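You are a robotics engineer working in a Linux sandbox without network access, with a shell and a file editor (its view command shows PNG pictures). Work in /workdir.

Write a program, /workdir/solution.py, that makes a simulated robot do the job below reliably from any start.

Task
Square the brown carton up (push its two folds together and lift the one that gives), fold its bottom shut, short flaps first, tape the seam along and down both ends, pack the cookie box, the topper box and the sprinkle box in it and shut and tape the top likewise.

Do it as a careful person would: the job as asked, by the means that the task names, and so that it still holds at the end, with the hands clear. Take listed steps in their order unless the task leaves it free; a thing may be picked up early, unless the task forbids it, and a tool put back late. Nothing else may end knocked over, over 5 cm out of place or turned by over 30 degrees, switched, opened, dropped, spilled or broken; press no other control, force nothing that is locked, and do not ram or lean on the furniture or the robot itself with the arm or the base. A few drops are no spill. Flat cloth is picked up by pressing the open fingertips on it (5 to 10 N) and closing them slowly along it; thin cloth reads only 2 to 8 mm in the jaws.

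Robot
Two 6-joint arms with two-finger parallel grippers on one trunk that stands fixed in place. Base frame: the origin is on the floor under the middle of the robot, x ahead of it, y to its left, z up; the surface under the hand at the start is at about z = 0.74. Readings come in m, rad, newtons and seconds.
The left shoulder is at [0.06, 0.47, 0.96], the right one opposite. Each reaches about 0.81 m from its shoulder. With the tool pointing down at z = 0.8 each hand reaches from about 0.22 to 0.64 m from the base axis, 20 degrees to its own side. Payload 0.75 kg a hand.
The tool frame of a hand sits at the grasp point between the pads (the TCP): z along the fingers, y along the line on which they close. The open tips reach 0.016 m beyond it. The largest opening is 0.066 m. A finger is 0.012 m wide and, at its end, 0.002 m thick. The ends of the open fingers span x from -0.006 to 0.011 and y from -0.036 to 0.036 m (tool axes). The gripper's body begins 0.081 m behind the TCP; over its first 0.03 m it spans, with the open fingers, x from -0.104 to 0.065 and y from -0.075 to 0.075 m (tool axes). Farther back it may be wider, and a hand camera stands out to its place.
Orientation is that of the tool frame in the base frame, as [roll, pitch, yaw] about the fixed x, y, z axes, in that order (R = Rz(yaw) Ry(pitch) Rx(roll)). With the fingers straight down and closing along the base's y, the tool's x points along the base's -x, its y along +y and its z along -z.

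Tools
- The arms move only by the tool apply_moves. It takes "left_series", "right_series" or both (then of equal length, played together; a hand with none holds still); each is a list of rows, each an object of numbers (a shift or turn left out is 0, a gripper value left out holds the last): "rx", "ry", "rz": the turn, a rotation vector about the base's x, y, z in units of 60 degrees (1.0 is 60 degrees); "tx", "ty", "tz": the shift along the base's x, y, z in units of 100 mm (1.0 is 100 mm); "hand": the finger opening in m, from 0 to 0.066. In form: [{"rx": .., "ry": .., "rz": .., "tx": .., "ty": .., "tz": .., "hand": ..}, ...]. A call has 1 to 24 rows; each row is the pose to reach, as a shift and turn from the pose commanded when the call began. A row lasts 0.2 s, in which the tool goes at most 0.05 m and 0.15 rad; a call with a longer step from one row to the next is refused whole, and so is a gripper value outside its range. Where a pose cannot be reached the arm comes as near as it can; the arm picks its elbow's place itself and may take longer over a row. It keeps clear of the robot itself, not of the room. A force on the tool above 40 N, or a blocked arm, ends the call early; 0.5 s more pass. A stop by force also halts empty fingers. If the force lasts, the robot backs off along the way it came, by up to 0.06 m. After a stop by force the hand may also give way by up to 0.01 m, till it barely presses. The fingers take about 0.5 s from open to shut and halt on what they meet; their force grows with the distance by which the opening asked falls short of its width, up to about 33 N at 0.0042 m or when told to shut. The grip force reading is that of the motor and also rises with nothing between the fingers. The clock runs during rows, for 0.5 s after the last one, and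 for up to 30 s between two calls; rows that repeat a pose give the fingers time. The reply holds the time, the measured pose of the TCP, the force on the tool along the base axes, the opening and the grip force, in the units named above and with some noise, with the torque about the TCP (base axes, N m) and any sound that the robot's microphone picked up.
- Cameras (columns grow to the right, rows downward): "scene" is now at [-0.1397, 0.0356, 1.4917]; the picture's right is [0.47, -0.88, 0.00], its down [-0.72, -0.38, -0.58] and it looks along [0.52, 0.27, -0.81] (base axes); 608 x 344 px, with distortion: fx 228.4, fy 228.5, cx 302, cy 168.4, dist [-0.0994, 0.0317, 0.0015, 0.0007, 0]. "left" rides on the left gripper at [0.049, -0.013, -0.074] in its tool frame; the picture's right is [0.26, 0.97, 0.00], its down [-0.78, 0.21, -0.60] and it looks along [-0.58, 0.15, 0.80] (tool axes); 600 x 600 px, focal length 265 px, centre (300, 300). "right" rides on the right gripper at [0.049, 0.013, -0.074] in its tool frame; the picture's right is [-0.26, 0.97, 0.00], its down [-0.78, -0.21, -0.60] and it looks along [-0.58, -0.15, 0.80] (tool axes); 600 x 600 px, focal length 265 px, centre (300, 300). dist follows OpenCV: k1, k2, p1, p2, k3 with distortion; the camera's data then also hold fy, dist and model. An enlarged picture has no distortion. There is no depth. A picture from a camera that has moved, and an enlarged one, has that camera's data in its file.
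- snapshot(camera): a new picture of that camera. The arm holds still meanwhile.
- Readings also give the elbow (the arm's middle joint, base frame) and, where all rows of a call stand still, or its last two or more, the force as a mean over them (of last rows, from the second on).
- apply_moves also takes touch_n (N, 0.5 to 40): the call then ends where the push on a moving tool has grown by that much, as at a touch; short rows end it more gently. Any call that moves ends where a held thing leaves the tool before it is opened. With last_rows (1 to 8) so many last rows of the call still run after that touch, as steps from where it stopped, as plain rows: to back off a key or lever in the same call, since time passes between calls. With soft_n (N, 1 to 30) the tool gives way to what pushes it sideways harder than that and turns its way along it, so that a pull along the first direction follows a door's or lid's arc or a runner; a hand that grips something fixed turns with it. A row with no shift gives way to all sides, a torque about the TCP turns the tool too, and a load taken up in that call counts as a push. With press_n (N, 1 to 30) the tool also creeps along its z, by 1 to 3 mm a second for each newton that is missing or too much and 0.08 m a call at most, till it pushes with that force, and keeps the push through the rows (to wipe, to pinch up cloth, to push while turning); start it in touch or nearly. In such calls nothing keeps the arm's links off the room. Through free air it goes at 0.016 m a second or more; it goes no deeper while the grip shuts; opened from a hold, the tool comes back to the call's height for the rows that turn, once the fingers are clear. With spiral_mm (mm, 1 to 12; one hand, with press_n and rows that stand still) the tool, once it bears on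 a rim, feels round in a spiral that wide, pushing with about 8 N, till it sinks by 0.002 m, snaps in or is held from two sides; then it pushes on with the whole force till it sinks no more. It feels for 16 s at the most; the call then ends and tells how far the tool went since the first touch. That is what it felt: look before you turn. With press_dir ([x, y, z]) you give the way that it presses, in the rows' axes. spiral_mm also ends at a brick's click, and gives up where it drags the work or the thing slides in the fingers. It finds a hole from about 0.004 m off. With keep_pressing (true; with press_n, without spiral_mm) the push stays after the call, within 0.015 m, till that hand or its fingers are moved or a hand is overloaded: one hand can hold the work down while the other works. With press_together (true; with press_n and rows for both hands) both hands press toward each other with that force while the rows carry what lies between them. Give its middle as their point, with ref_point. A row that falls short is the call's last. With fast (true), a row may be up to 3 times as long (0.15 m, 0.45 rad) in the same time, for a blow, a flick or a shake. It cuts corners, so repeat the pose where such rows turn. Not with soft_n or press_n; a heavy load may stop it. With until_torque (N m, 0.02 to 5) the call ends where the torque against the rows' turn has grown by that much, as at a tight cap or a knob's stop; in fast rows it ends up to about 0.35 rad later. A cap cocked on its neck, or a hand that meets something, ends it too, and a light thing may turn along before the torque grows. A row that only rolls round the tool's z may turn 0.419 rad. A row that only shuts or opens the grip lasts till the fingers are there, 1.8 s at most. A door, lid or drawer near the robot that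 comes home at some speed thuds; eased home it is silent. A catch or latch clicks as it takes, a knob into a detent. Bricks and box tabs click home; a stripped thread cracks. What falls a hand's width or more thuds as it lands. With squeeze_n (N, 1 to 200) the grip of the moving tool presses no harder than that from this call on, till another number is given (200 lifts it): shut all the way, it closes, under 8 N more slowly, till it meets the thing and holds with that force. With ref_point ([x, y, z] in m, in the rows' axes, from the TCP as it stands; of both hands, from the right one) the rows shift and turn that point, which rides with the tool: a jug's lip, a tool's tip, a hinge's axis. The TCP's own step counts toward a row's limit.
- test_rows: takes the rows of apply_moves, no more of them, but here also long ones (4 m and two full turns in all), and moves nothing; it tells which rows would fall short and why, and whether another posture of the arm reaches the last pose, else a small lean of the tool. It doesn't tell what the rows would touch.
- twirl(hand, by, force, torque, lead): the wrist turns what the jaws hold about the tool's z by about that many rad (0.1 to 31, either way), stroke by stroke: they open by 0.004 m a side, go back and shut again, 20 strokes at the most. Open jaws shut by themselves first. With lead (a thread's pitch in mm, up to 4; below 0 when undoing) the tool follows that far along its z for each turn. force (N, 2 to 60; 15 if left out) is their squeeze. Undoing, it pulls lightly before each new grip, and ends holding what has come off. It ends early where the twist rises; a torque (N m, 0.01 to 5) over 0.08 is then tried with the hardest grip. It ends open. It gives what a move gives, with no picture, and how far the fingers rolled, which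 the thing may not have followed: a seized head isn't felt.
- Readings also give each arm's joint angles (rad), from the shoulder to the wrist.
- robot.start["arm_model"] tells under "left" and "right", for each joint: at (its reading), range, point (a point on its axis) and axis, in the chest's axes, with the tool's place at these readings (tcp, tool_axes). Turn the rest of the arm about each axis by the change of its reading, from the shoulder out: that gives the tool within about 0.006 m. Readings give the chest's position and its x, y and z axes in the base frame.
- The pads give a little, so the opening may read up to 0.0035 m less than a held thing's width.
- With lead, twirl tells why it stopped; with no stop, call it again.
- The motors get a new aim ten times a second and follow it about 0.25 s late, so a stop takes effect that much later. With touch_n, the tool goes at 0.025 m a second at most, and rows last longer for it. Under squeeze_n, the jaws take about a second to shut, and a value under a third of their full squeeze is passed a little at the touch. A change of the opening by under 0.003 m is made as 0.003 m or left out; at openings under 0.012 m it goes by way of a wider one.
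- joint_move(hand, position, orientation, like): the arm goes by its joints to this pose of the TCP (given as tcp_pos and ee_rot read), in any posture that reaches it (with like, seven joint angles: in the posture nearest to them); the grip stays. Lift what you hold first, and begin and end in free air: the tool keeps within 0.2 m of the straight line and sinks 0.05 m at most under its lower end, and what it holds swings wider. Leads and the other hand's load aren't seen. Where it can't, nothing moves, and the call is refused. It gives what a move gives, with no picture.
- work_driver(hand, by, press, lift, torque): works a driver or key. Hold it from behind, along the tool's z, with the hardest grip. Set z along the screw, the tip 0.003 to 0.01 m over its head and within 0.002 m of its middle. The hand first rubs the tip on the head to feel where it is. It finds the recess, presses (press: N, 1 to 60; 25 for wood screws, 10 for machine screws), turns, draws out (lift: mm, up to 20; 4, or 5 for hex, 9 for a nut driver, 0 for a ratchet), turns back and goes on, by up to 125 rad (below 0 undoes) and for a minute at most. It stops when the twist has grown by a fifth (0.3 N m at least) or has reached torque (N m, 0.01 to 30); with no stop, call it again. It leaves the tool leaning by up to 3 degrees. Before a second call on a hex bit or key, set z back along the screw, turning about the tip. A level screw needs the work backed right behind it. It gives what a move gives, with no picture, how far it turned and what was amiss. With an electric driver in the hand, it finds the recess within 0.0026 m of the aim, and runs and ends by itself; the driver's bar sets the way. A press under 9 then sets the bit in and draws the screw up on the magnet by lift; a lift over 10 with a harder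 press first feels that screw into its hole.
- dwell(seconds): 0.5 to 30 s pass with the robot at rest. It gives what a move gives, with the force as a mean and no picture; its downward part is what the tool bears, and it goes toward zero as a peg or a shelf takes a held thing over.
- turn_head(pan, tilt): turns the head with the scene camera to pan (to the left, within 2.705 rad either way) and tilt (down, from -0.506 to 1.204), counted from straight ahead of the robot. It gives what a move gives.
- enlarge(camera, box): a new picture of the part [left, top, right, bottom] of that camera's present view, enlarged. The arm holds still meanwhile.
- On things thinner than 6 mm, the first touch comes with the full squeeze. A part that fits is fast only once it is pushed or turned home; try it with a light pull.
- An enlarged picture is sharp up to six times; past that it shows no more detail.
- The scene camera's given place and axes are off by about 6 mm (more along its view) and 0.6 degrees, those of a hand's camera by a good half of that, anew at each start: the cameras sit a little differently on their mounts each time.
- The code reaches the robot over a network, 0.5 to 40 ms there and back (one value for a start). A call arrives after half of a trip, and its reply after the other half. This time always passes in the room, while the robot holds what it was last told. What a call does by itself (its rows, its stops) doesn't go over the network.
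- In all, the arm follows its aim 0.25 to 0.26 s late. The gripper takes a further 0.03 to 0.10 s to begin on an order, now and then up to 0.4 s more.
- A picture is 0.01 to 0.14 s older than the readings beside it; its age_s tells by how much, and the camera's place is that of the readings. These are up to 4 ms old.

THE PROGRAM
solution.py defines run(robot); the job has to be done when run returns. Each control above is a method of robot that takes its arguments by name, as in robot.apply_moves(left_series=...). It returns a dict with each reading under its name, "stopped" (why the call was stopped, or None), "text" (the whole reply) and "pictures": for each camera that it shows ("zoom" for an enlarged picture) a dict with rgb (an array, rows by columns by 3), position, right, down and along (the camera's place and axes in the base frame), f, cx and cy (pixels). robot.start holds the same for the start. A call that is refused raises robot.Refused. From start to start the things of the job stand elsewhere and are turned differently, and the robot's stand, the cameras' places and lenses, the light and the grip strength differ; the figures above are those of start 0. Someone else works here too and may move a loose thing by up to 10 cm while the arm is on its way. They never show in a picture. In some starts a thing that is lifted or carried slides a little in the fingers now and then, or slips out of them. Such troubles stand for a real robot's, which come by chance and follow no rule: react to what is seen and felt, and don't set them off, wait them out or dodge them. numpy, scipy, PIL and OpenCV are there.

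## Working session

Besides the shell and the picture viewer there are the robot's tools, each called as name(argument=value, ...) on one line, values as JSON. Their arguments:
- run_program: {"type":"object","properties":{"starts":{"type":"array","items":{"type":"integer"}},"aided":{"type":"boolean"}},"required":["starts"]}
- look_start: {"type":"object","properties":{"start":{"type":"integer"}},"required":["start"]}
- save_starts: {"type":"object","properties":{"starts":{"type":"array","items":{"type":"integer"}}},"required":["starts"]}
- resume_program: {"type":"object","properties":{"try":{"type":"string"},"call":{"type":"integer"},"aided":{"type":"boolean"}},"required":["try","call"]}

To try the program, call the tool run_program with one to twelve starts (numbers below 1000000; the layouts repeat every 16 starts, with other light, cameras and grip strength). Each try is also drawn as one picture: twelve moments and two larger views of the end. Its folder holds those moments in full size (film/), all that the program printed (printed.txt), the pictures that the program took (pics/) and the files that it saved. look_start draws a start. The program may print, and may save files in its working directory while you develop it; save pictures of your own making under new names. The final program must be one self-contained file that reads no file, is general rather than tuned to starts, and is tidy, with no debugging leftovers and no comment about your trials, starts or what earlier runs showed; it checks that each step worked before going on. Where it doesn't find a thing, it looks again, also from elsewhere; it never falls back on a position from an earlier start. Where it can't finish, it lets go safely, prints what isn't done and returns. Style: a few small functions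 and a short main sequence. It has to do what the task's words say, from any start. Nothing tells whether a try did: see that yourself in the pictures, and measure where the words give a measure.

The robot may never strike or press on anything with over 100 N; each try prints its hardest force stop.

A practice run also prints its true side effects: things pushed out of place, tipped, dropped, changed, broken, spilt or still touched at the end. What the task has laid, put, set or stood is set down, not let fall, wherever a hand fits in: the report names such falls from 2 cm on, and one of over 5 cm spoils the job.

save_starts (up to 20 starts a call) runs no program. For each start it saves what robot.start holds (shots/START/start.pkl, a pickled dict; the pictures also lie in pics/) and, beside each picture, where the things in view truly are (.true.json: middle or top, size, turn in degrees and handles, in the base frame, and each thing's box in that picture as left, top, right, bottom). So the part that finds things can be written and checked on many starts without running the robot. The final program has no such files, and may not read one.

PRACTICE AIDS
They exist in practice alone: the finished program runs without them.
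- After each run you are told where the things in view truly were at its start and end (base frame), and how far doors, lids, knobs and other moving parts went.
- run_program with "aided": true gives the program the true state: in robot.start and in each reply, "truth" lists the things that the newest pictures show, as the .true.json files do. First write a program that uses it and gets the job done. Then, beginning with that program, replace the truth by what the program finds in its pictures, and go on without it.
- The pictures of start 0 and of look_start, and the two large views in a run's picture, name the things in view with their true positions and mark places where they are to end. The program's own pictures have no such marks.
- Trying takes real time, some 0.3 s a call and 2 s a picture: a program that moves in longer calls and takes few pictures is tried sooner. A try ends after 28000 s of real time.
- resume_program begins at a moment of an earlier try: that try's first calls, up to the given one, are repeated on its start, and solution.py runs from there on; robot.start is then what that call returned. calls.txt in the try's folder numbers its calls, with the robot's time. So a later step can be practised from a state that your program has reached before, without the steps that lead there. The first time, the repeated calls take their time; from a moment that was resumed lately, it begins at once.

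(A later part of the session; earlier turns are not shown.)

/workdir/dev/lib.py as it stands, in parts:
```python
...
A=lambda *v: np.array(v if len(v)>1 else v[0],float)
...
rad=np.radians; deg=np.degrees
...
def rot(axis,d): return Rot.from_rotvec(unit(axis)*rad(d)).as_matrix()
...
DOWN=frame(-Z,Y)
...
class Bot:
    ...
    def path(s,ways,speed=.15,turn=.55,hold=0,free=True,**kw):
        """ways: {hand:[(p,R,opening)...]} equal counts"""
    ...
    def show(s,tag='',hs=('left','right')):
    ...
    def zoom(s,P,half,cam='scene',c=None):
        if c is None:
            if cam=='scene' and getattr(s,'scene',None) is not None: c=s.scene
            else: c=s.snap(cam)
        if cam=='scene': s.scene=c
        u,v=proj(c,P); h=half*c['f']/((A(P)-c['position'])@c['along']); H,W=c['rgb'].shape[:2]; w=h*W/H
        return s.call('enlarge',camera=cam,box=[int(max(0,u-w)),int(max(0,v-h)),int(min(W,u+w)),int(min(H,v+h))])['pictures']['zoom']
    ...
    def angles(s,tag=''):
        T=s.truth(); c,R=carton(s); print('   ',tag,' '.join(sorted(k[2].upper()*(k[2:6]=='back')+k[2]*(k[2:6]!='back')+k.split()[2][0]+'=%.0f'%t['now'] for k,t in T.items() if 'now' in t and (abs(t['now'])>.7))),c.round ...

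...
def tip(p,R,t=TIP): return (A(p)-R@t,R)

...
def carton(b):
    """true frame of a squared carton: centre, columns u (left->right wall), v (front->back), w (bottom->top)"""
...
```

View /workdir/v/a.png

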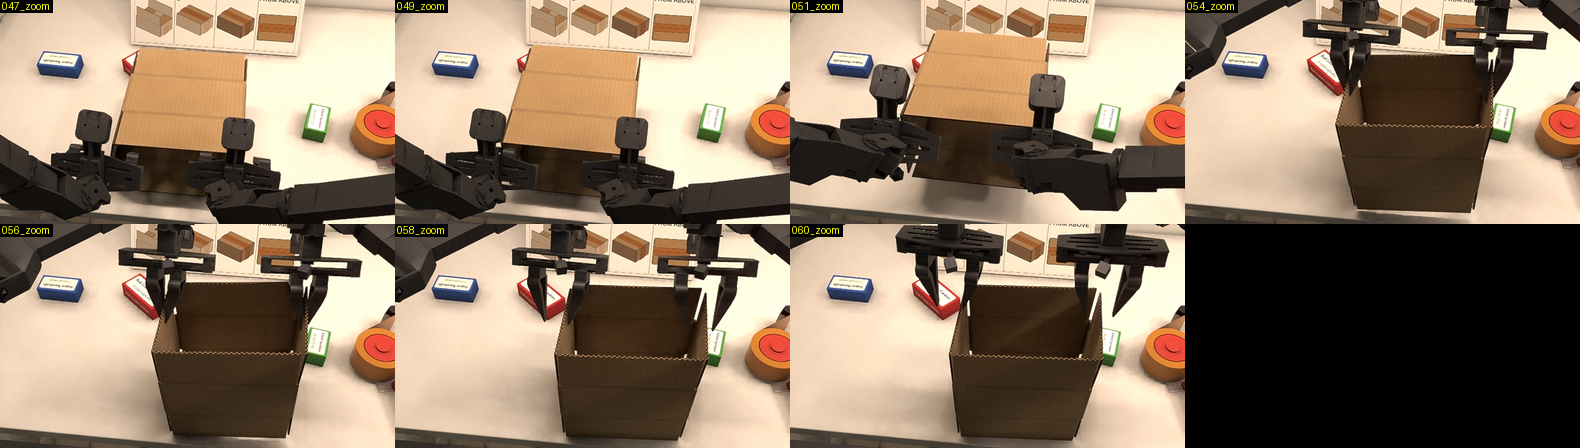

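```bash
cd /workdir; echo ----; cat dev/lib.py; echo ----; cat solution.py; echo; tail -8 runs/022_start11/calls.txt; ls runs/022_start11/st
```

```text
----
import os,re,numpy as np, time, pickle, cv2
from scipy.spatial.transform import Rotation as Rot
np.set_printoptions(precision=4,suppress=True,linewidth=170)
A=lambda *v: np.array(v if len(v)>1 else v[0],float)
X,Y,Z=np.eye(3)
rad=np.radians; deg=np.degrees
def unit(v): v=np.array(v,float); return v/np.linalg.norm(v)
def rot(axis,d): return Rot.from_rotvec(unit(axis)*rad(d)).as_matrix()
def rv(R): return Rot.from_matrix(R).as_rotvec()
def frame(z,y=None,x=None):
    z=unit(z)
    if y is not None: y=A(y); y=unit(y-z*(y@z)); x=np.cross(y,z)
    else: x=A(x); x=unit(x-z*(x@z)); y=np.cross(z,x)
    return np.column_stack([x,y,z])
DOWN=frame(-Z,Y)
SH={'left':A(.06,.47,.96),'right':A(.06,-.47,.96)}
L1,L2,L3,OFF=.3059,.3,.1997,.1974
LIM=A([[-3.054,3.054],[-1.815,1.2217],[.035,3.107],[-3.054,3.054],[-1.8326,2.199],[-3.054,3.054]])
def Ry(a): return rot(Y,deg(a)) if a else np.eye(3)
def Rz(a): return rot(Z,deg(a)) if a else np.eye(3)
def fk(h,q):
    q=list(q); 
    if len(q)==7: del q[2]
    s=-1 if h=='left' else 1
    R=Rz(s*q[0]); e=SH[h]+R@Ry(q[1]+OFF)@Z*L1
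    R=R@Ry(q[1]+q[2]); w=e+R@Z*L2
    R=R@Rz(s*q[3])@Ry(q[4])@Rz(s*q[5])
    return w+R@Z*L3,R,e,w
def ik(h,p,R,flip=False):
    s=-1 if h=='left' else 1
    w=p-R[:,2]*L3-SH[h]; a=np.arctan2(w[1],w[0]); r=np.hypot(w[0],w[1]); d=np.hypot(r,w[2])
    if d>L1+L2-1e-4: return None
    b=np.arctan2(r,w[2]); u=b-np.arccos((L1*L1+d*d-L2*L2)/(2*L1*d)); f=b+np.arccos((L2*L2+d*d-L1*L1)/(2*L2*d))
    M=(Rz(a)@Ry(f)).T@R
    q4=np.arccos(np.clip(M[2,2],-1,1)); q3=np.arctan2(M[1,2],M[0,2]); q5=np.arctan2(M[2,1],-M[2,0])
    if flip: q4=-q4; q3-=np.pi*np.sign(q3); q5-=np.pi*np.sign(q5)
    return A(s*a,u-OFF,f-u+OFF,s*q3,q4,s*q5)
def margin(h,p,R):
    q=ik(h,p,R)
    if q is None: return -1
    return min((q-LIM[:,0]).min(),(LIM[:,1]-q).min())
def proj(c,P):
    d=np.asarray(P,float)-c['position']; z=d@c['along']; x=d@c['right']/z; y=d@c['down']/z
    if 'dist' in c:
        k1,k2,p1,p2,k3=c['dist']; r2=x*x+y*y; g=1+k1*r2+k2*r2*r2+k3*r2**3
        x,y=x*g+2*p1*x*y+p2*(r2+2*x*x),y*g+p1*(r2+2*y*y)+2*p2*x*y
    return np.stack([c['cx']+c['f']*x,c['cy']+c.get('fy',c['f'])*y],-1)
def sag(h,q):
    s=-1 if h=='left' else 1
    u=q[1]+OFF; f=q[1]+q[2]; a=s*q[3]; sf,cf=np.sin(f),np.cos(f)
    t=sf*np.cos(q[4])+cf*np.sin(q[4])*np.cos(a)
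    g=A(0,.0162*np.sin(u)+.0118*sf+.002*t,.0072*sf+.0156*t,0,0,0)
    return g,A(.0037,0,.0059,.0031,.0032,.009)+.63*np.abs(g)
KJ=A(90,300,250,40,70,20)
def jac(h,q):
    J=np.zeros((6,6)); p,R,_,_=fk(h,q)
    for i in range(6):
        d=np.zeros(6); d[i]=1e-5; p2,R2,_,_=fk(h,q+d); J[:3,i]=(p2-p)/1e-5; J[3:,i]=rv(R2@R.T)/1e-5
    return J
def turnby(v): return Rot.from_rotvec(v).as_matrix()
class Bot:
    def __init__(s,robot,state=None):
        s.robot=robot; s.r=s.last=robot.start; s.n=0; s.t0=time.time(); s.cmd={}; s.aim={}; s.lean={}; s.q={}; s.scene=None; s.log=[]; s.push={h:np.zeros(3) for h in SH}
        for h in SH:
            s.sync(h); s.aim[h]=(s.pose(h)[0]+A(0,0,.006 if h=='left' else .011),DOWN)
        if state: s.__dict__.update(pickle.load(open(state,'rb')))
        os.makedirs('st',exist_ok=True)
    def auto(s): pickle.dump({k:v for k,v in s.__dict__.items() if k not in('robot','r','last','t0','scene','log')},open(f'st/{s.n}.pkl','wb'))
    def save(s,name,**k):
        pickle.dump(dict(cmd=s.cmd,aim=s.aim,lean=s.lean,q=s.q,n=s.n,push=s.push,**k),open(f'/workdir/st/{name}.pkl','wb')); print('SAVED',name,'call',s.n)
    def pose(s,h): return A(s.r[h+'_tcp_pos']),Rot.from_euler('xyz',s.r[h+'_ee_rot']).as_matrix()
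    def call(s,name,**k):
        r=getattr(s.robot,name)(**k); s.n+=1
        if 'clock' in r: s.r=r
        s.last=r
        odd={k:v for k,v in r.items() if not k.startswith(('left_','right_','chest','head')) and k not in('truth','pictures','stopped','text','clock') and 'allow a turn' not in k and 'stop' not in k}
        if odd and name not in('enlarge','snapshot'): print('   !!',s.n,str(odd)[:300])
        return r
    def sync(s,h):
        s.cmd[h]=s.pose(h); s.q[h]=np.delete(s.r[h+'_joint angles'],2); s.lean[h]=np.zeros(6)
        s.aim[h]=s.pose(h); s.push[h]=np.zeros(3)
    def ahead(s,h,p,R,F):
        qs=[q for q in(ik(h,p,R),ik(h,p,R,True)) if q is not None]
        if not qs: print('   ?? out of reach',h,p); return p,R
        q=min(qs,key=lambda q:np.abs(q-s.q[h]).sum())
        if min((q-LIM[:,0]).min(),(LIM[:,1]-q).min())<.02 and not s.warned: print('   ?? limit',h,q); s.warned=True
        s.lean[h]=np.clip(s.lean[h]+(q-s.q[h])/.003,-1,1); s.q[h]=q; g,f=sag(h,q)
        if np.any(F): g=g-jac(h,q)[:3].T@F/KJ
        return fk(h,q-g+f*s.lean[h])[:2]
    def path(s,ways,speed=.15,turn=.55,hold=0,free=True,**kw):
        """ways: {hand:[(p,R,opening)...]} equal counts"""
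        hs=list(ways); cur={h:tuple(s.cmd[h])+(s.push[h],) for h in hs}; rows={h:[] for h in hs}; s.warned=False
        for i in range(len(ways[hs[0]])):
            tg={}
            for h in hs:
                w=tuple(ways[h][i])+(None,None,None); tg[h]=(cur[h][0] if w[0] is None else A(w[0]),cur[h][1] if w[1] is None else w[1],w[2],cur[h][2] if w[3] is None else A(w[3]))
            n=max(1,*[int(np.ceil(max(np.linalg.norm(tg[h][0]-cur[h][0])/min(.042,speed*.2),np.linalg.norm(rv(tg[h][1]@cur[h][1].T))/min(.125,turn*.2),np.linalg.norm(tg[h][3]-cur[h][2])/4)-1e-6)) for h in hs])
            for h in hs:
                v=rv(tg[h][1]@cur[h][1].T)
                for k in range(1,n+1): rows[h].append((cur[h][0]+(tg[h][0]-cur[h][0])*k/n,turnby(v*k/n)@cur[h][1],tg[h][2],cur[h][2]+(tg[h][3]-cur[h][2])*k/n))
                cur[h]=tg[h][:2]+tg[h][3:]
        for h in hs: rows[h]+=[rows[h][-1]]*hold
        N=len(rows[hs[0]])
        for a in range(0,N,23):
            args={}; end={}
            for h in hs:
                p0,R0=pp,RR=s.aim[h]; out=[]
                for p,R,g,F in rows[h][a:a+23]:
                    p,R=s.ahead(h,p,R,F); d=p-pp; v=rv(R@RR.T)
                    pp=pp+d*min(1,.0495/(np.linalg.norm(d)+1e-9)); RR=turnby(v*min(1,.148/(np.linalg.norm(v)+1e-9)))@RR
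                    d=dict(zip(['tx','ty','tz','rx','ry','rz'],map(float,[*(pp-p0)*10,*rv(RR@R0.T)/rad(60)])))
                    if g is not None: d['hand']=float(g)
                    out.append(d)
                args[h+'_series']=out; end[h]=pp,RR
            r=s.call('apply_moves',**args,**kw)
            if r['stopped']:
                print('STOP',r['stopped'][:150])
                for h in hs: s.sync(h)
                return r['stopped']
            short=[h for h in hs if any(k.startswith(h+' hand out of reach') for k in r)]
            if short:
                for h in hs: s.sync(h)
                return 'short'
            for h in hs: s.cmd[h]=rows[h][min(N,a+23)-1][:2]; s.aim[h]=end[h]; s.push[h]=rows[h][min(N,a+23)-1][3]
        for h in hs:
            if free is True or (free and h in free):
                p,R=s.pose(h); s.aim[h]=s.aim[h][0]+.6*(p-s.cmd[h][0]),turnby(.4*rv(R@s.cmd[h][1].T))@s.aim[h][1]
    def jump(s,h,p,R,flip=False):
        q=ik(h,p,R,flip); g,f=sag(h,q); s.lean[h]=np.sign(q-s.q[h]); s.q[h]=q; qa=q-g+f*s.lean[h]; pa,Ra=fk(h,qa)[:2]
        r=s.call('joint_move',hand=h,position=list(map(float,pa)),orientation=list(map(float,Rot.from_matrix(Ra).as_euler('xyz'))),like=list(map(float,np.insert(qa,2,0))))
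        if r['stopped']: print('STOP',r['stopped'][:150]); s.sync(h); return r['stopped']
        s.cmd[h]=A(p),R; s.aim[h]=pa,Ra; s.push[h]=np.zeros(3)
        d=np.delete(r[h+'_joint angles'],2)-q
        if np.abs(d).max()>.2: print('   ?? posture',h,q,d)
    def go(s,h,p=None,R=None,g=None,F=None,**kw): return s.path({h:[(p,R,g,F)]},**kw)
    def both(s,l,r,**kw): return s.path({'left':[l],'right':[r]},**kw)
    def by(s,h,d,**kw): return s.go(h,s.cmd[h][0]+A(d),**kw)
    def grip(s,h,g,**kw): return s.go(h,g=g,**kw)
    def show(s,tag='',hs=('left','right')):
        s.auto()
        s.log.append((tag,dict(s.aim),dict(s.push),{k:v for k,v in s.r.items() if k not in('pictures','truth','text')})); pickle.dump(s.log,open('log.pkl','wb'))
        o=f'[{s.n} t={s.r["clock"]:.0f} rt={time.time()-s.t0:.0f}] {tag}'
        for h in hs:
            p,R=s.pose(h); o+=f' | {h[0]} p={p.round(3)} e={np.round((p-s.cmd[h][0])*1000).astype(int)} r={np.round(deg(rv(R@s.cmd[h][1].T))).astype(int)} F={A(s.r[h+"_ft_force"]).round().astype(int)} w={s.r[h+"_grip_width"]*1000:.1f}'
        for k in s.r:
            if 'sound' in k or 'hear' in k: o+=f' {k}={s.r[k]}'
        print(o)
    def snap(s,cam='scene'): return s.call('snapshot',camera=cam)['pictures'][cam]
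    def zoom(s,P,half,cam='scene',c=None):
        if c is None:
            if cam=='scene' and getattr(s,'scene',None) is not None: c=s.scene
            else: c=s.snap(cam)
        if cam=='scene': s.scene=c
        u,v=proj(c,P); h=half*c['f']/((A(P)-c['position'])@c['along']); H,W=c['rgb'].shape[:2]; w=h*W/H
        return s.call('enlarge',camera=cam,box=[int(max(0,u-w)),int(max(0,v-h)),int(min(W,u+w)),int(min(H,v+h))])['pictures']['zoom']
    def head(s,pan,tilt): s.call('turn_head',pan=pan,tilt=tilt); s.scene=None
    def truth(s): return {t['name'].replace('brown carton','c'):t for t in s.last.get('truth',[])}
    def angles(s,tag=''):
        T=s.truth(); c,R=carton(s); print('   ',tag,' '.join(sorted(k[2].upper()*(k[2:6]=='back')+k[2]*(k[2:6]!='back')+k.split()[2][0]+'=%.0f'%t['now'] for k,t in T.items() if 'now' in t and (abs(t['now'])>.7))),c.round(3),'yaw %.0f'%deg(np.arctan2(R[1,0],R[0,0])),'w',R[:,2].round(2))

TIP=A(0,0,.016)
def tip(p,R,t=TIP): return (A(p)-R@t,R)

def camtool(h):
    s=1 if h=='right' else -1
    return A(.049,s*.013,-.074)

ROLLER=A(.1415,-.0505,0)
def gungrip(beta,x=-.05,z=0.):
    """tool pose in the gun's frame"""
    return A(x,-.017,z),rot(Y,-beta)@DOWN
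def gunpose(d,psi):
    """gun axes for travel direction d and lean psi"""
    d=unit(d); xg=-Z*np.cos(rad(psi))-d*np.sin(rad(psi)); zg=np.cross(Z,d)
    return np.column_stack([xg,np.cross(zg,xg),zg])
def holding(grip,P,G,pt=ROLLER):
    return A(P)+G@(grip[0]-pt),G@grip[1]
def trace(h,poses,q0,verbose=True):
    """follow the nearest IK branch; returns worst margin, worst joint rate per tool step"""
    q=A(q0); worst=9; rate=0; p0,R0=poses[0]; out=[]
    for p1,R1 in poses:
        v=rv(R1@R0.T); n=max(1,int(max(np.linalg.norm(p1-p0)/.01,np.linalg.norm(v)/.03)))
        for k in range(1,n+1):
            p,R=p0+(p1-p0)*k/n,turnby(v*k/n)@R0
            qs=[ik(h,p,R),ik(h,p,R,True)]
            if qs[0] is None: worst=-1; continue
            for c in qs: c[[3,5]]+=2*np.pi*np.round((q[[3,5]]-c[[3,5]])/2/np.pi)
            c=min(qs,key=lambda c:np.abs(c-q).sum())
            if out: rate=max(rate,np.abs(c-q).max())
            q=c; worst=min(worst,(q-LIM[:,0]).min(),(LIM[:,1]-q).min())
        out.append(q); p0,R0=p1,R1
        if verbose: print('  ',p1.round(3),q.round(2),'wrist',fk(h,q)[3].round(2),'%.2f %.2f'%(worst,rate))
    return worst,rate,q
import os,re
def startno(): return int(re.search(r'start(\d+)',os.getcwd()).group(1))
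def carton(b):
    """true frame of a squared carton: centre, columns u (left->right wall), v (front->back), w (bottom->top)"""
    T=b.truth(); m=[];t=[]
    W={'front':A(0,-.0765,0),'back':A(0,.0765,0),'left':A(-.1115,0,0),'right':A(.1115,0,0)}
    for k,p in W.items():
        for e,s in(('bottom',-1),('top',1)):
            f=T.get(f'c {k} {e} flap')
            if f: m.append(p+Z*s*(.048 if k in('front','back') else .0445)); t.append(f['pivot'])
        f=T.get(f'c {k} wall')
        if f: m.append(p); t.append(f['centre'])
    m=A(m);t=A(t); best=None
    for sg in(1,-1):
        mm=m*A(sg,1,1); r,e=Rot.align_vectors(t-t.mean(0),mm-mm.mean(0))
        if best is None or e<best[0]: best=e,sg,t.mean(0)-r.apply(mm.mean(0)),r.as_matrix()
    return best[2],best[3]

def side(h,C,Q,gap,lean=35,line=45):
    s=1 if h=='left' else -1
    u=rot(Y,line-90)@Z
    z=-s*Y*np.cos(rad(lean))-u*np.sin(rad(lean))
    return tip(C+Q@(s*Y*gap),Q@frame(z,x=-u))

def pinch(C,Q,s,gam=33,at=(-.105,0,.022)):
    return C+Q@(A(at)+s*.1115*Y),Q@rot(Y,gam-90)@DOWN
def probe(b,h,poses):
    p0,R0=b.aim[h]
    rows=[dict(zip(['tx','ty','tz','rx','ry','rz'],map(float,[*(p-p0)*10,*rv(R@R0.T)/rad(60)]))) for p,R in poses]
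    r=b.robot.test_rows(**{h+'_series':rows}); b.n+=1
    return r
----
import sys; sys.path.insert(0,'/workdir/dev')
from lib import *
HS=(('left',1),('right',-1))
def run(robot):
    b=Bot(robot,'/workdir/runs/020_start11/st/32.pkl')
    C=A(.40,.06,.87)
    def look(tag): b.show(tag); b.zoom(C,.2); b.angles()
    def two(W,**k): return b.path({'left':[w[0] for w in W],'right':[w[1] for w in W]},**k)
    c,_=carton(b); I=np.eye(3)
    hold=lambda c,a=0,g=None:[pinch(c,rot(Y,a),s)+(g,) for h,s in HS]
    b.both(*[(p+A(0,-.05*(s<0),0),rot(Y,25)@R,.066) for (p,R,g),(h,s) in zip(hold(c+A(-.08,0,.12)),HS)])
    two([hold(c+A(-.06,0,.05)),hold(c+A(-.045,0,.02))]); two([hold(c)],speed=.08); look('at')
    two([hold(c,g=0)],hold=2,free=False); look('held')
    two([hold(c+A(-.01,-.02,.06),8)],free=False); look('lifted')
    e=A(.35,.01,.864)
    two([hold(A(.38,.03,.915),45),hold(e+A(0,0,.03),80),hold(e+A(0,0,.012),90)],free=False); look('turned')
    two([hold(e,90)],free=False,speed=.05); look('down')
    two([hold(e,90,.04)],free=False,hold=1); look('open')
    two([[(p+A(-.01,0,.045),rot(Y,-20)@R) for p,R,g in hold(e,90)]],free=False); look('free')

42 40.3 s apply_moves
43 40.3 s enlarge
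44 41.2 s apply_moves
45 41.2 s enlarge
46 42.4 s apply_moves
47 42.4 s enlarge
48 43.7 s apply_moves
49 43.7 s enlarge
35.pkl
38.pkl
40.pkl
42.pkl
44.pkl
46.pkl
48.pkl
```

```bash
cd /workdir
cat runs/022_start11/printed.txt | tail -8; ls runs/022_start11 runs/022_start11/pics | head -60; cat dev/m; cat shots/11/pics/000_scene.true.json | head -c 5000
```

```text
[42 t=40 rt=32] turned | l p=[0.368 0.12  0.979] e=[-4 -2 -2] r=[0 0 0] F=[-6  2 -2] w=2.5 | r p=[ 0.369 -0.1    0.977] e=[-3  2 -4] r=[0 0 0] F=[-8 -4 -3] w=2.5
     Bw=94 fb=1 lw=86 rb=-3 rw=86 [0.347 0.002 0.88 ] yaw 91 w [-0.   -0.07 -1.  ]
[44 t=41 rt=37] down | l p=[0.369 0.119 0.97 ] e=[-3 -2  1] r=[-1  0 -1] F=[ 4 -6 10] w=2.5 | r p=[ 0.372 -0.101  0.969] e=[0 1 0] r=[0 0 0] F=[ 8 10  1] w=2.5
     Bw=94 fb=1 lw=86 rb=-3 rw=86 [0.349 0.001 0.871] yaw 91 w [-0.   -0.07 -1.  ]
[46 t=42 rt=40] open | l p=[0.372 0.124 0.967] e=[ 0  2 -2] r=[0 0 0] F=[ 0 -1  2] w=39.6 | r p=[ 0.372 -0.104  0.969] e=[ 0 -2  0] r=[0 0 0] F=[-2 -1 -1] w=39.6
     Bw=95 fb=1 lw=85 rb=-1 rw=85 [ 0.348 -0.003  0.864] yaw 92 w [ 0.  0. -1.]
[48 t=44 rt=43] free | l p=[0.361 0.122 1.014] e=[-1  1  0] r=[0 0 0] F=[ 5 -5  2] w=39.6 | r p=[ 0.363 -0.103  1.014] e=[ 1 -2  0] r=[0 0 0] F=[7 6 2] w=39.6
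     Bw=95 fb=1 lw=85 rb=-1 rw=85 [ 0.348 -0.003  0.864] yaw 92 w [ 0.  0. -1.]
runs/022_start11:
calls.txt
film
film.png
log.pkl
pics
printed.txt
solution.py
st

runs/022_start11/pics:
046_scene.json
046_scene.png
047_zoom.json
047_zoom.png
049_zoom.json
049_zoom.png
051_zoom.json
051_zoom.png
054_zoom.json
054_zoom.png
056_zoom.json
056_zoom.png
058_zoom.json
058_zoom.png
060_zoom.json
060_zoom.png
#!/bin/bash
# m cols scale [pattern] [run]: montage of the latest run's pictures -> v/a.png
cd /workdir; rm -f v/a.png; d=${4:-$(ls -d runs/* | tail -1)}
python dev/mont.py v/a.png $1 $2 $(ls $d/pics/*.png | grep -v '/000_' | grep -E "${3:-zoom|left|right}" | tail -${N:-12})
{"time_s": 0.0, "things": [{"name": "cookie box", "centre": [0.619, 0.215, 0.759], "size": [0.115, 0.056, 0.038], "yaw": -132.0, "tilt": 0, "foot_top_z": [0.74, 0.778], "box": [245, 102, 276, 131]}, {"name": "brown carton inside", "top": [0.381, 0.14, 0.818], "size": [0.208, 0.138], "yaw": -90.0}, {"name": "topper box", "centre": [0.625, 0.426, 0.757], "size": [0.095, 0.05, 0.034], "yaw": 88.0, "tilt": 0, "foot_top_z": [0.74, 0.774], "box": [193, 105, 221, 122]}, {"name": "sprinkle box", "centre": [0.505, -0.179, 0.758], "size": [0.075, 0.046, 0.036], "yaw": 169.0, "tilt": 0, "foot_top_z": [0.74, 0.776], "box": [357, 131, 375, 155]}, {"name": "brown carton back bottom flap", "centre": [0.337, -0.01, 0.751], "handles": [[0.307, -0.046, 0.751]], "moves": "turns", "axis": [0.0, -1.0, 0.0], "pivot": [0.375, -0.01, 0.751], "now": 0.0, "shut_open": [90.0, 0.0], "box": [283, 170, 351, 194]}, {"name": "brown carton back wall", "centre": [0.423, -0.01, 0.751], "moves": "turns", "axis": [-1.0, 0.0, 0.0], "pivot": [0.423, -0.12, 0.749], "now": 178.0, "shut_open": [90.0, 0.0], "box": [283, 148, 351, 175]}, {"name":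 "brown carton front bottom flap", "centre": [0.337, 0.14, 0.742], "handles": [[0.307, 0.176, 0.742]], "moves": "turns", "axis": [0.0, 1.0, 0.0], "pivot": [0.375, 0.14, 0.742], "now": 0.0, "shut_open": [90.0, 0.0], "box": [236, 172, 303, 193]}, {"name": "brown carton left bottom flap", "centre": [0.341, 0.175, 0.748], "handles": [[0.311, 0.151, 0.749]], "moves": "turns", "axis": [0.0, -1.0, 0.03], "pivot": [0.379, 0.175, 0.748], "now": 0.0, "shut_open": [90.0, 0.0], "box": [236, 168, 283, 190]}, {"name": "brown carton back top flap", "centre": [0.509, -0.01, 0.751], "handles": [[0.539, -0.01, 0.751]], "moves": "turns", "axis": [0.0, 1.0, 0.0], "pivot": [0.471, -0.01, 0.751], "now": 0.0, "shut_open": [90.0, 0.0], "box": [287, 134, 349, 151]}, {"name": "brown carton left wall", "centre": [0.423, 0.175, 0.748], "moves": "turns", "axis": [-1.0, 0.0, 0.0], "pivot": [0.423, 0.1, 0.749], "now": 2.0, "shut_open": [90.0, 0.0], "box": [240, 148, 286, 170]}, {"name": "brown carton front top flap", "centre": [0.509, 0.14, 0.742], "handles": [[0.539, 0.14, 0.742]], "moves": "turns", "axis": [0.0, -1.0, 0.0], "pivot": [0.471, 0.14, 0.742], "now": 0.0, "shut_open": [90.0, 0.0], "box": [249, 131, 289, 149]}, {"name": "brown carton left top flap", "centre": [0.505, 0.175, 0.748], "handles": [[0.535, 0.175, 0.748]], "moves": "turns", "axis": [0.0, 1.0, -0.03], "pivot": [0.467, 0.175, 0.748], "now": 0.0, "shut_open": [90.0, 0.0], "box": [245, 132, 288, 149]}, {"name": "red tape gun", "centre": [0.452, -0.321, 0.769], "size": [0.307, 0.125, 0.058], "yaw": 10.0, "tilt": 0, "foot_top_z": [0.74, 0.798], "handles": [[0.363, -0.354, 0.769]], "box": [386, 129, 434, 197]}]}
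```

```bash
cd /workdir; cat > solution.py <<'E'
import sys; sys.path.insert(0,'/workdir/dev')
from lib import *
HS=(('left',1),('right',-1))
def run(robot):
    b=Bot(robot,'/workdir/runs/022_start11/st/48.pkl'); b.n=49
    C=A(.36,.0,.9)
    def look(tag): b.show(tag); b.zoom(C,.17); b.angles()
    def two(W,**k): return b.path({'left':[w[0] for w in W],'right':[w[1] for w in W]},**k)
    c,_=carton(b)
    def arc(a,rho=.052,off=.004,up=0,g=None):
        s_,c_=np.sin(rad(a)),np.cos(rad(a))
        return [tip(c+A(0,s*(.1115-rho*s_+off*c_),.0445+rho*c_+off*s_+up),rot(X,-s*22)@DOWN)+(g,) for h,s in HS]
    two([arc(0,.1,.02,g=0),arc(0,off=.02)]); look('ready')
    two([arc(a) for a in(0,15,30,45,60,75,90)],free=False,speed=.08); look('90')
    two([arc(a) for a in(75,60,45,30,15)],free=False); look('back')
    two([arc(a) for a in(30,45,60,75,90,105,120,130)],free=False,speed=.08,hold=2); look('130')
    two([arc(90,up=.01),arc(70,up=.06)],free=False); look('free')
E
ls -d runs/* | tail -3
```

```text
runs/020_start11
runs/021_start11
runs/022_start11
```

resume_program(try="022_start11", call=49, aided=true)

```text
start 11: the program ran to its end; ended at 53 s after 11 calls; force stops 0; side effects: none; picture: runs/023_start11/film.png
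truly, at the start (base frame, m): cookie box middle [0.619, 0.215, 0.759], turned -132.0 degrees; brown carton inside top [0.381, 0.14, 0.818], turned -90.0 degrees; topper box middle [0.625, 0.426, 0.757], turned 88.0 degrees; sprinkle box middle [0.505, -0.179, 0.758], turned 169.0 degrees; brown carton back bottom flap middle [0.337, -0.01, 0.751], turned to 0.0 degrees (shut 90.0, open 0.0); brown carton back wall middle [0.423, -0.01, 0.751], turned to 178.0 degrees (shut 90.0, open 0.0); brown carton front bottom flap middle [0.337, 0.14, 0.742], turned to 0.0 degrees (shut 90.0, open 0.0); brown carton left bottom flap middle [0.341, 0.175, 0.748], turned to 0.0 degrees (shut 90.0, open 0.0); brown carton back top flap middle [0.509, -0.01, 0.751], turned to 0.0 degrees (shut 90.0, open 0.0); brown carton left wall middle [0.423, 0.175, 0.748], turned to 2.0 degrees (shut 90.0, open 0.0); brown carton front top flap middle [0.509, 0.14, 0.742], turned to 0.0 degrees (shut 90.0, open 0.0); brown carton left top flap middle [0.505, 0.175, 0.748], turned to 0.0 degrees (shut 90.0, open 0.0); red tape gun middle [0.452, -0.321, 0.769], turned 10.0 degrees
truly, at the end (base frame, m): brown carton middle [0.271, -0.005, 0.864], turned -87.0 degrees; cookie box middle [0.619, 0.215, 0.759], turned -132.0 degrees; brown carton inside top [0.348, -0.001, 0.906], turned -87.0 degrees; topper box middle [0.625, 0.426, 0.757], turned 88.0 degrees; sprinkle box middle [0.505, -0.179, 0.758], turned 169.0 degrees; brown carton right bottom flap middle [0.353, -0.081, 0.924], turned to 66.0 degrees (shut 90.0, open 0.0); brown carton left bottom flap middle [0.343, 0.072, 0.924], turned to 65.7 degrees (shut 90.0, open 0.0); brown carton back bottom flap middle [0.426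, -0.004, 0.95], turned to -1.5 degrees (shut 90.0, open 0.0); brown carton front bottom flap middle [0.27, -0.005, 0.95], turned to -1.4 degrees (shut 90.0, open 0.0); brown carton right wall middle [0.354, -0.116, 0.864], turned to 87.3 degrees (shut 90.0, open 0.0); brown carton left wall middle [0.343, 0.107, 0.864], turned to 87.3 degrees (shut 90.0, open 0.0); brown carton back wall middle [0.425, -0.004, 0.864], turned to 92.7 degrees (shut 90.0, open 0.0); brown carton right top flap middle [0.353, -0.116, 0.782], turned to 0.0 degrees (shut 90.0, open 0.0); brown carton left top flap middle [0.343, 0.107, 0.782], turned to 0.0 degrees (shut 90.0, open 0.0); brown carton back top flap middle [0.425, -0.004, 0.778], turned to -0.1 degrees (shut 90.0, open 0.0); brown carton front top flap middle [0.272, -0.005, 0.778], turned to 1.2 degrees (shut 90.0, open 0.0)
truly, parts that move: brown carton back bottom flap turns from 90 (shut) to 0 (open) degrees: 0 at the start, -1.5 to 0 on the way, -1.5 at the end; brown carton back wall turns from 90 (shut) to 0 (open) degrees: 178 at the start, 92 to 178 on the way, 92.7 at the end; brown carton front bottom flap turns from 90 (shut) to 0 (open) degrees: 0 at the start, -1.5 to 1.1 on the way, -1.4 at the end; brown carton left bottom flap turns from 90 (shut) to 0 (open) degrees: 0 at the start, -1.7 to 126.8 on the way, 65.7 at the end; brown carton back top flap turns from 90 (shut) to 0 (open) degrees: 0 at the start, -0.8 to 0.2 on the way, -0.1 at the end; brown carton left wall turns from 90 (shut) to 0 (open) degrees: 2 at the start, 2 to 88 on the way, 87.3 at the end; brown carton front top flap turns from 90 (shut) to 0 (open) degrees: 0 at the start, 0 to 2.9 on the way, 1.2 at the end; brown carton left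 top flap turns from 90 (shut) to 0 (open) degrees: 0 at the start, 0 to 0 on the way, 0 at the end
[50 t=46 rt=3] ready | l p=[0.347 0.137 0.977] e=[-1  2  1] r=[0 0 0] F=[0 0 2] w=0.0 | r p=[ 0.348 -0.142  0.975] e=[ 0 -2  0] r=[0 0 1] F=[0 1 1] w=0.0
     Bw=95 fb=1 lw=85 rb=-1 rw=85 [ 0.348 -0.003  0.864] yaw 92 w [ 0.  0. -1.]
[53 t=48 rt=10] 90 | l p=[0.354 0.065 0.932] e=[6 2 5] r=[-1 -1  0] F=[2 0 6] w=0.0 | r p=[ 0.351 -0.068  0.933] e=[3 0 6] r=[ 1 -1  0] F=[1 0 6] w=0.0
     Bb=-2 Bw=93 fb=-2 ft=3 lb=84 lw=87 rb=84 rw=87 [ 0.349 -0.004  0.864] yaw 92 w [ 0.  0. -1.]
[55 t=49 rt=14] back | l p=[0.348 0.105 0.973] e=[ 0  0 -1] r=[0 0 0] F=[ 4 -4  0] w=0.0 | r p=[ 0.348 -0.112  0.973] e=[ 0 -1 -2] r=[0 0 0] F=[4 4 0] w=0.0
     Bb=-2 Bw=94 fb=-2 ft=2 lb=40 lw=86 rb=40 rw=86 [ 0.348 -0.005  0.864] yaw 92 w [ 0.  0. -1.]
[57 t=52 rt=20] 130 | l p=[0.348 0.07  0.896] e=[ 0 -2  3] r=[-1 -1  0] F=[ 0 -2  4] w=0.0 | r p=[ 0.35  -0.076  0.897] e=[2 2 4] r=[ 0 -1  0] F=[0 1 5] w=0.0
     Bb=-2 Bt=-1 Bw=92 fb=-2 ft=3 lb=127 lw=88 rb=128 rw=88 [ 0.347 -0.004  0.864] yaw 92 w [ 0.  0. -1.]
[59 t=53 rt=24] free | l p=[0.348 0.066 1.007] e=[ 0 -1  3] r=[ 0 -1  0] F=[ 0 -1 -2] w=0.0 | r p=[ 0.35  -0.072  1.006] e=[2 1 1] r=[0 0 0] F=[ 0  0 -3] w=0.0
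     Bb=-2 Bw=93 fb=-1 ft=1 lb=66 lw=87 rb=66 rw=87 [ 0.348 -0.005  0.864] yaw 92 w [ 0.  0. -1.]
```

```bash
cd /workdir; N=6 dev/m 3 0.7 zoom
```

```text
(no output)
```

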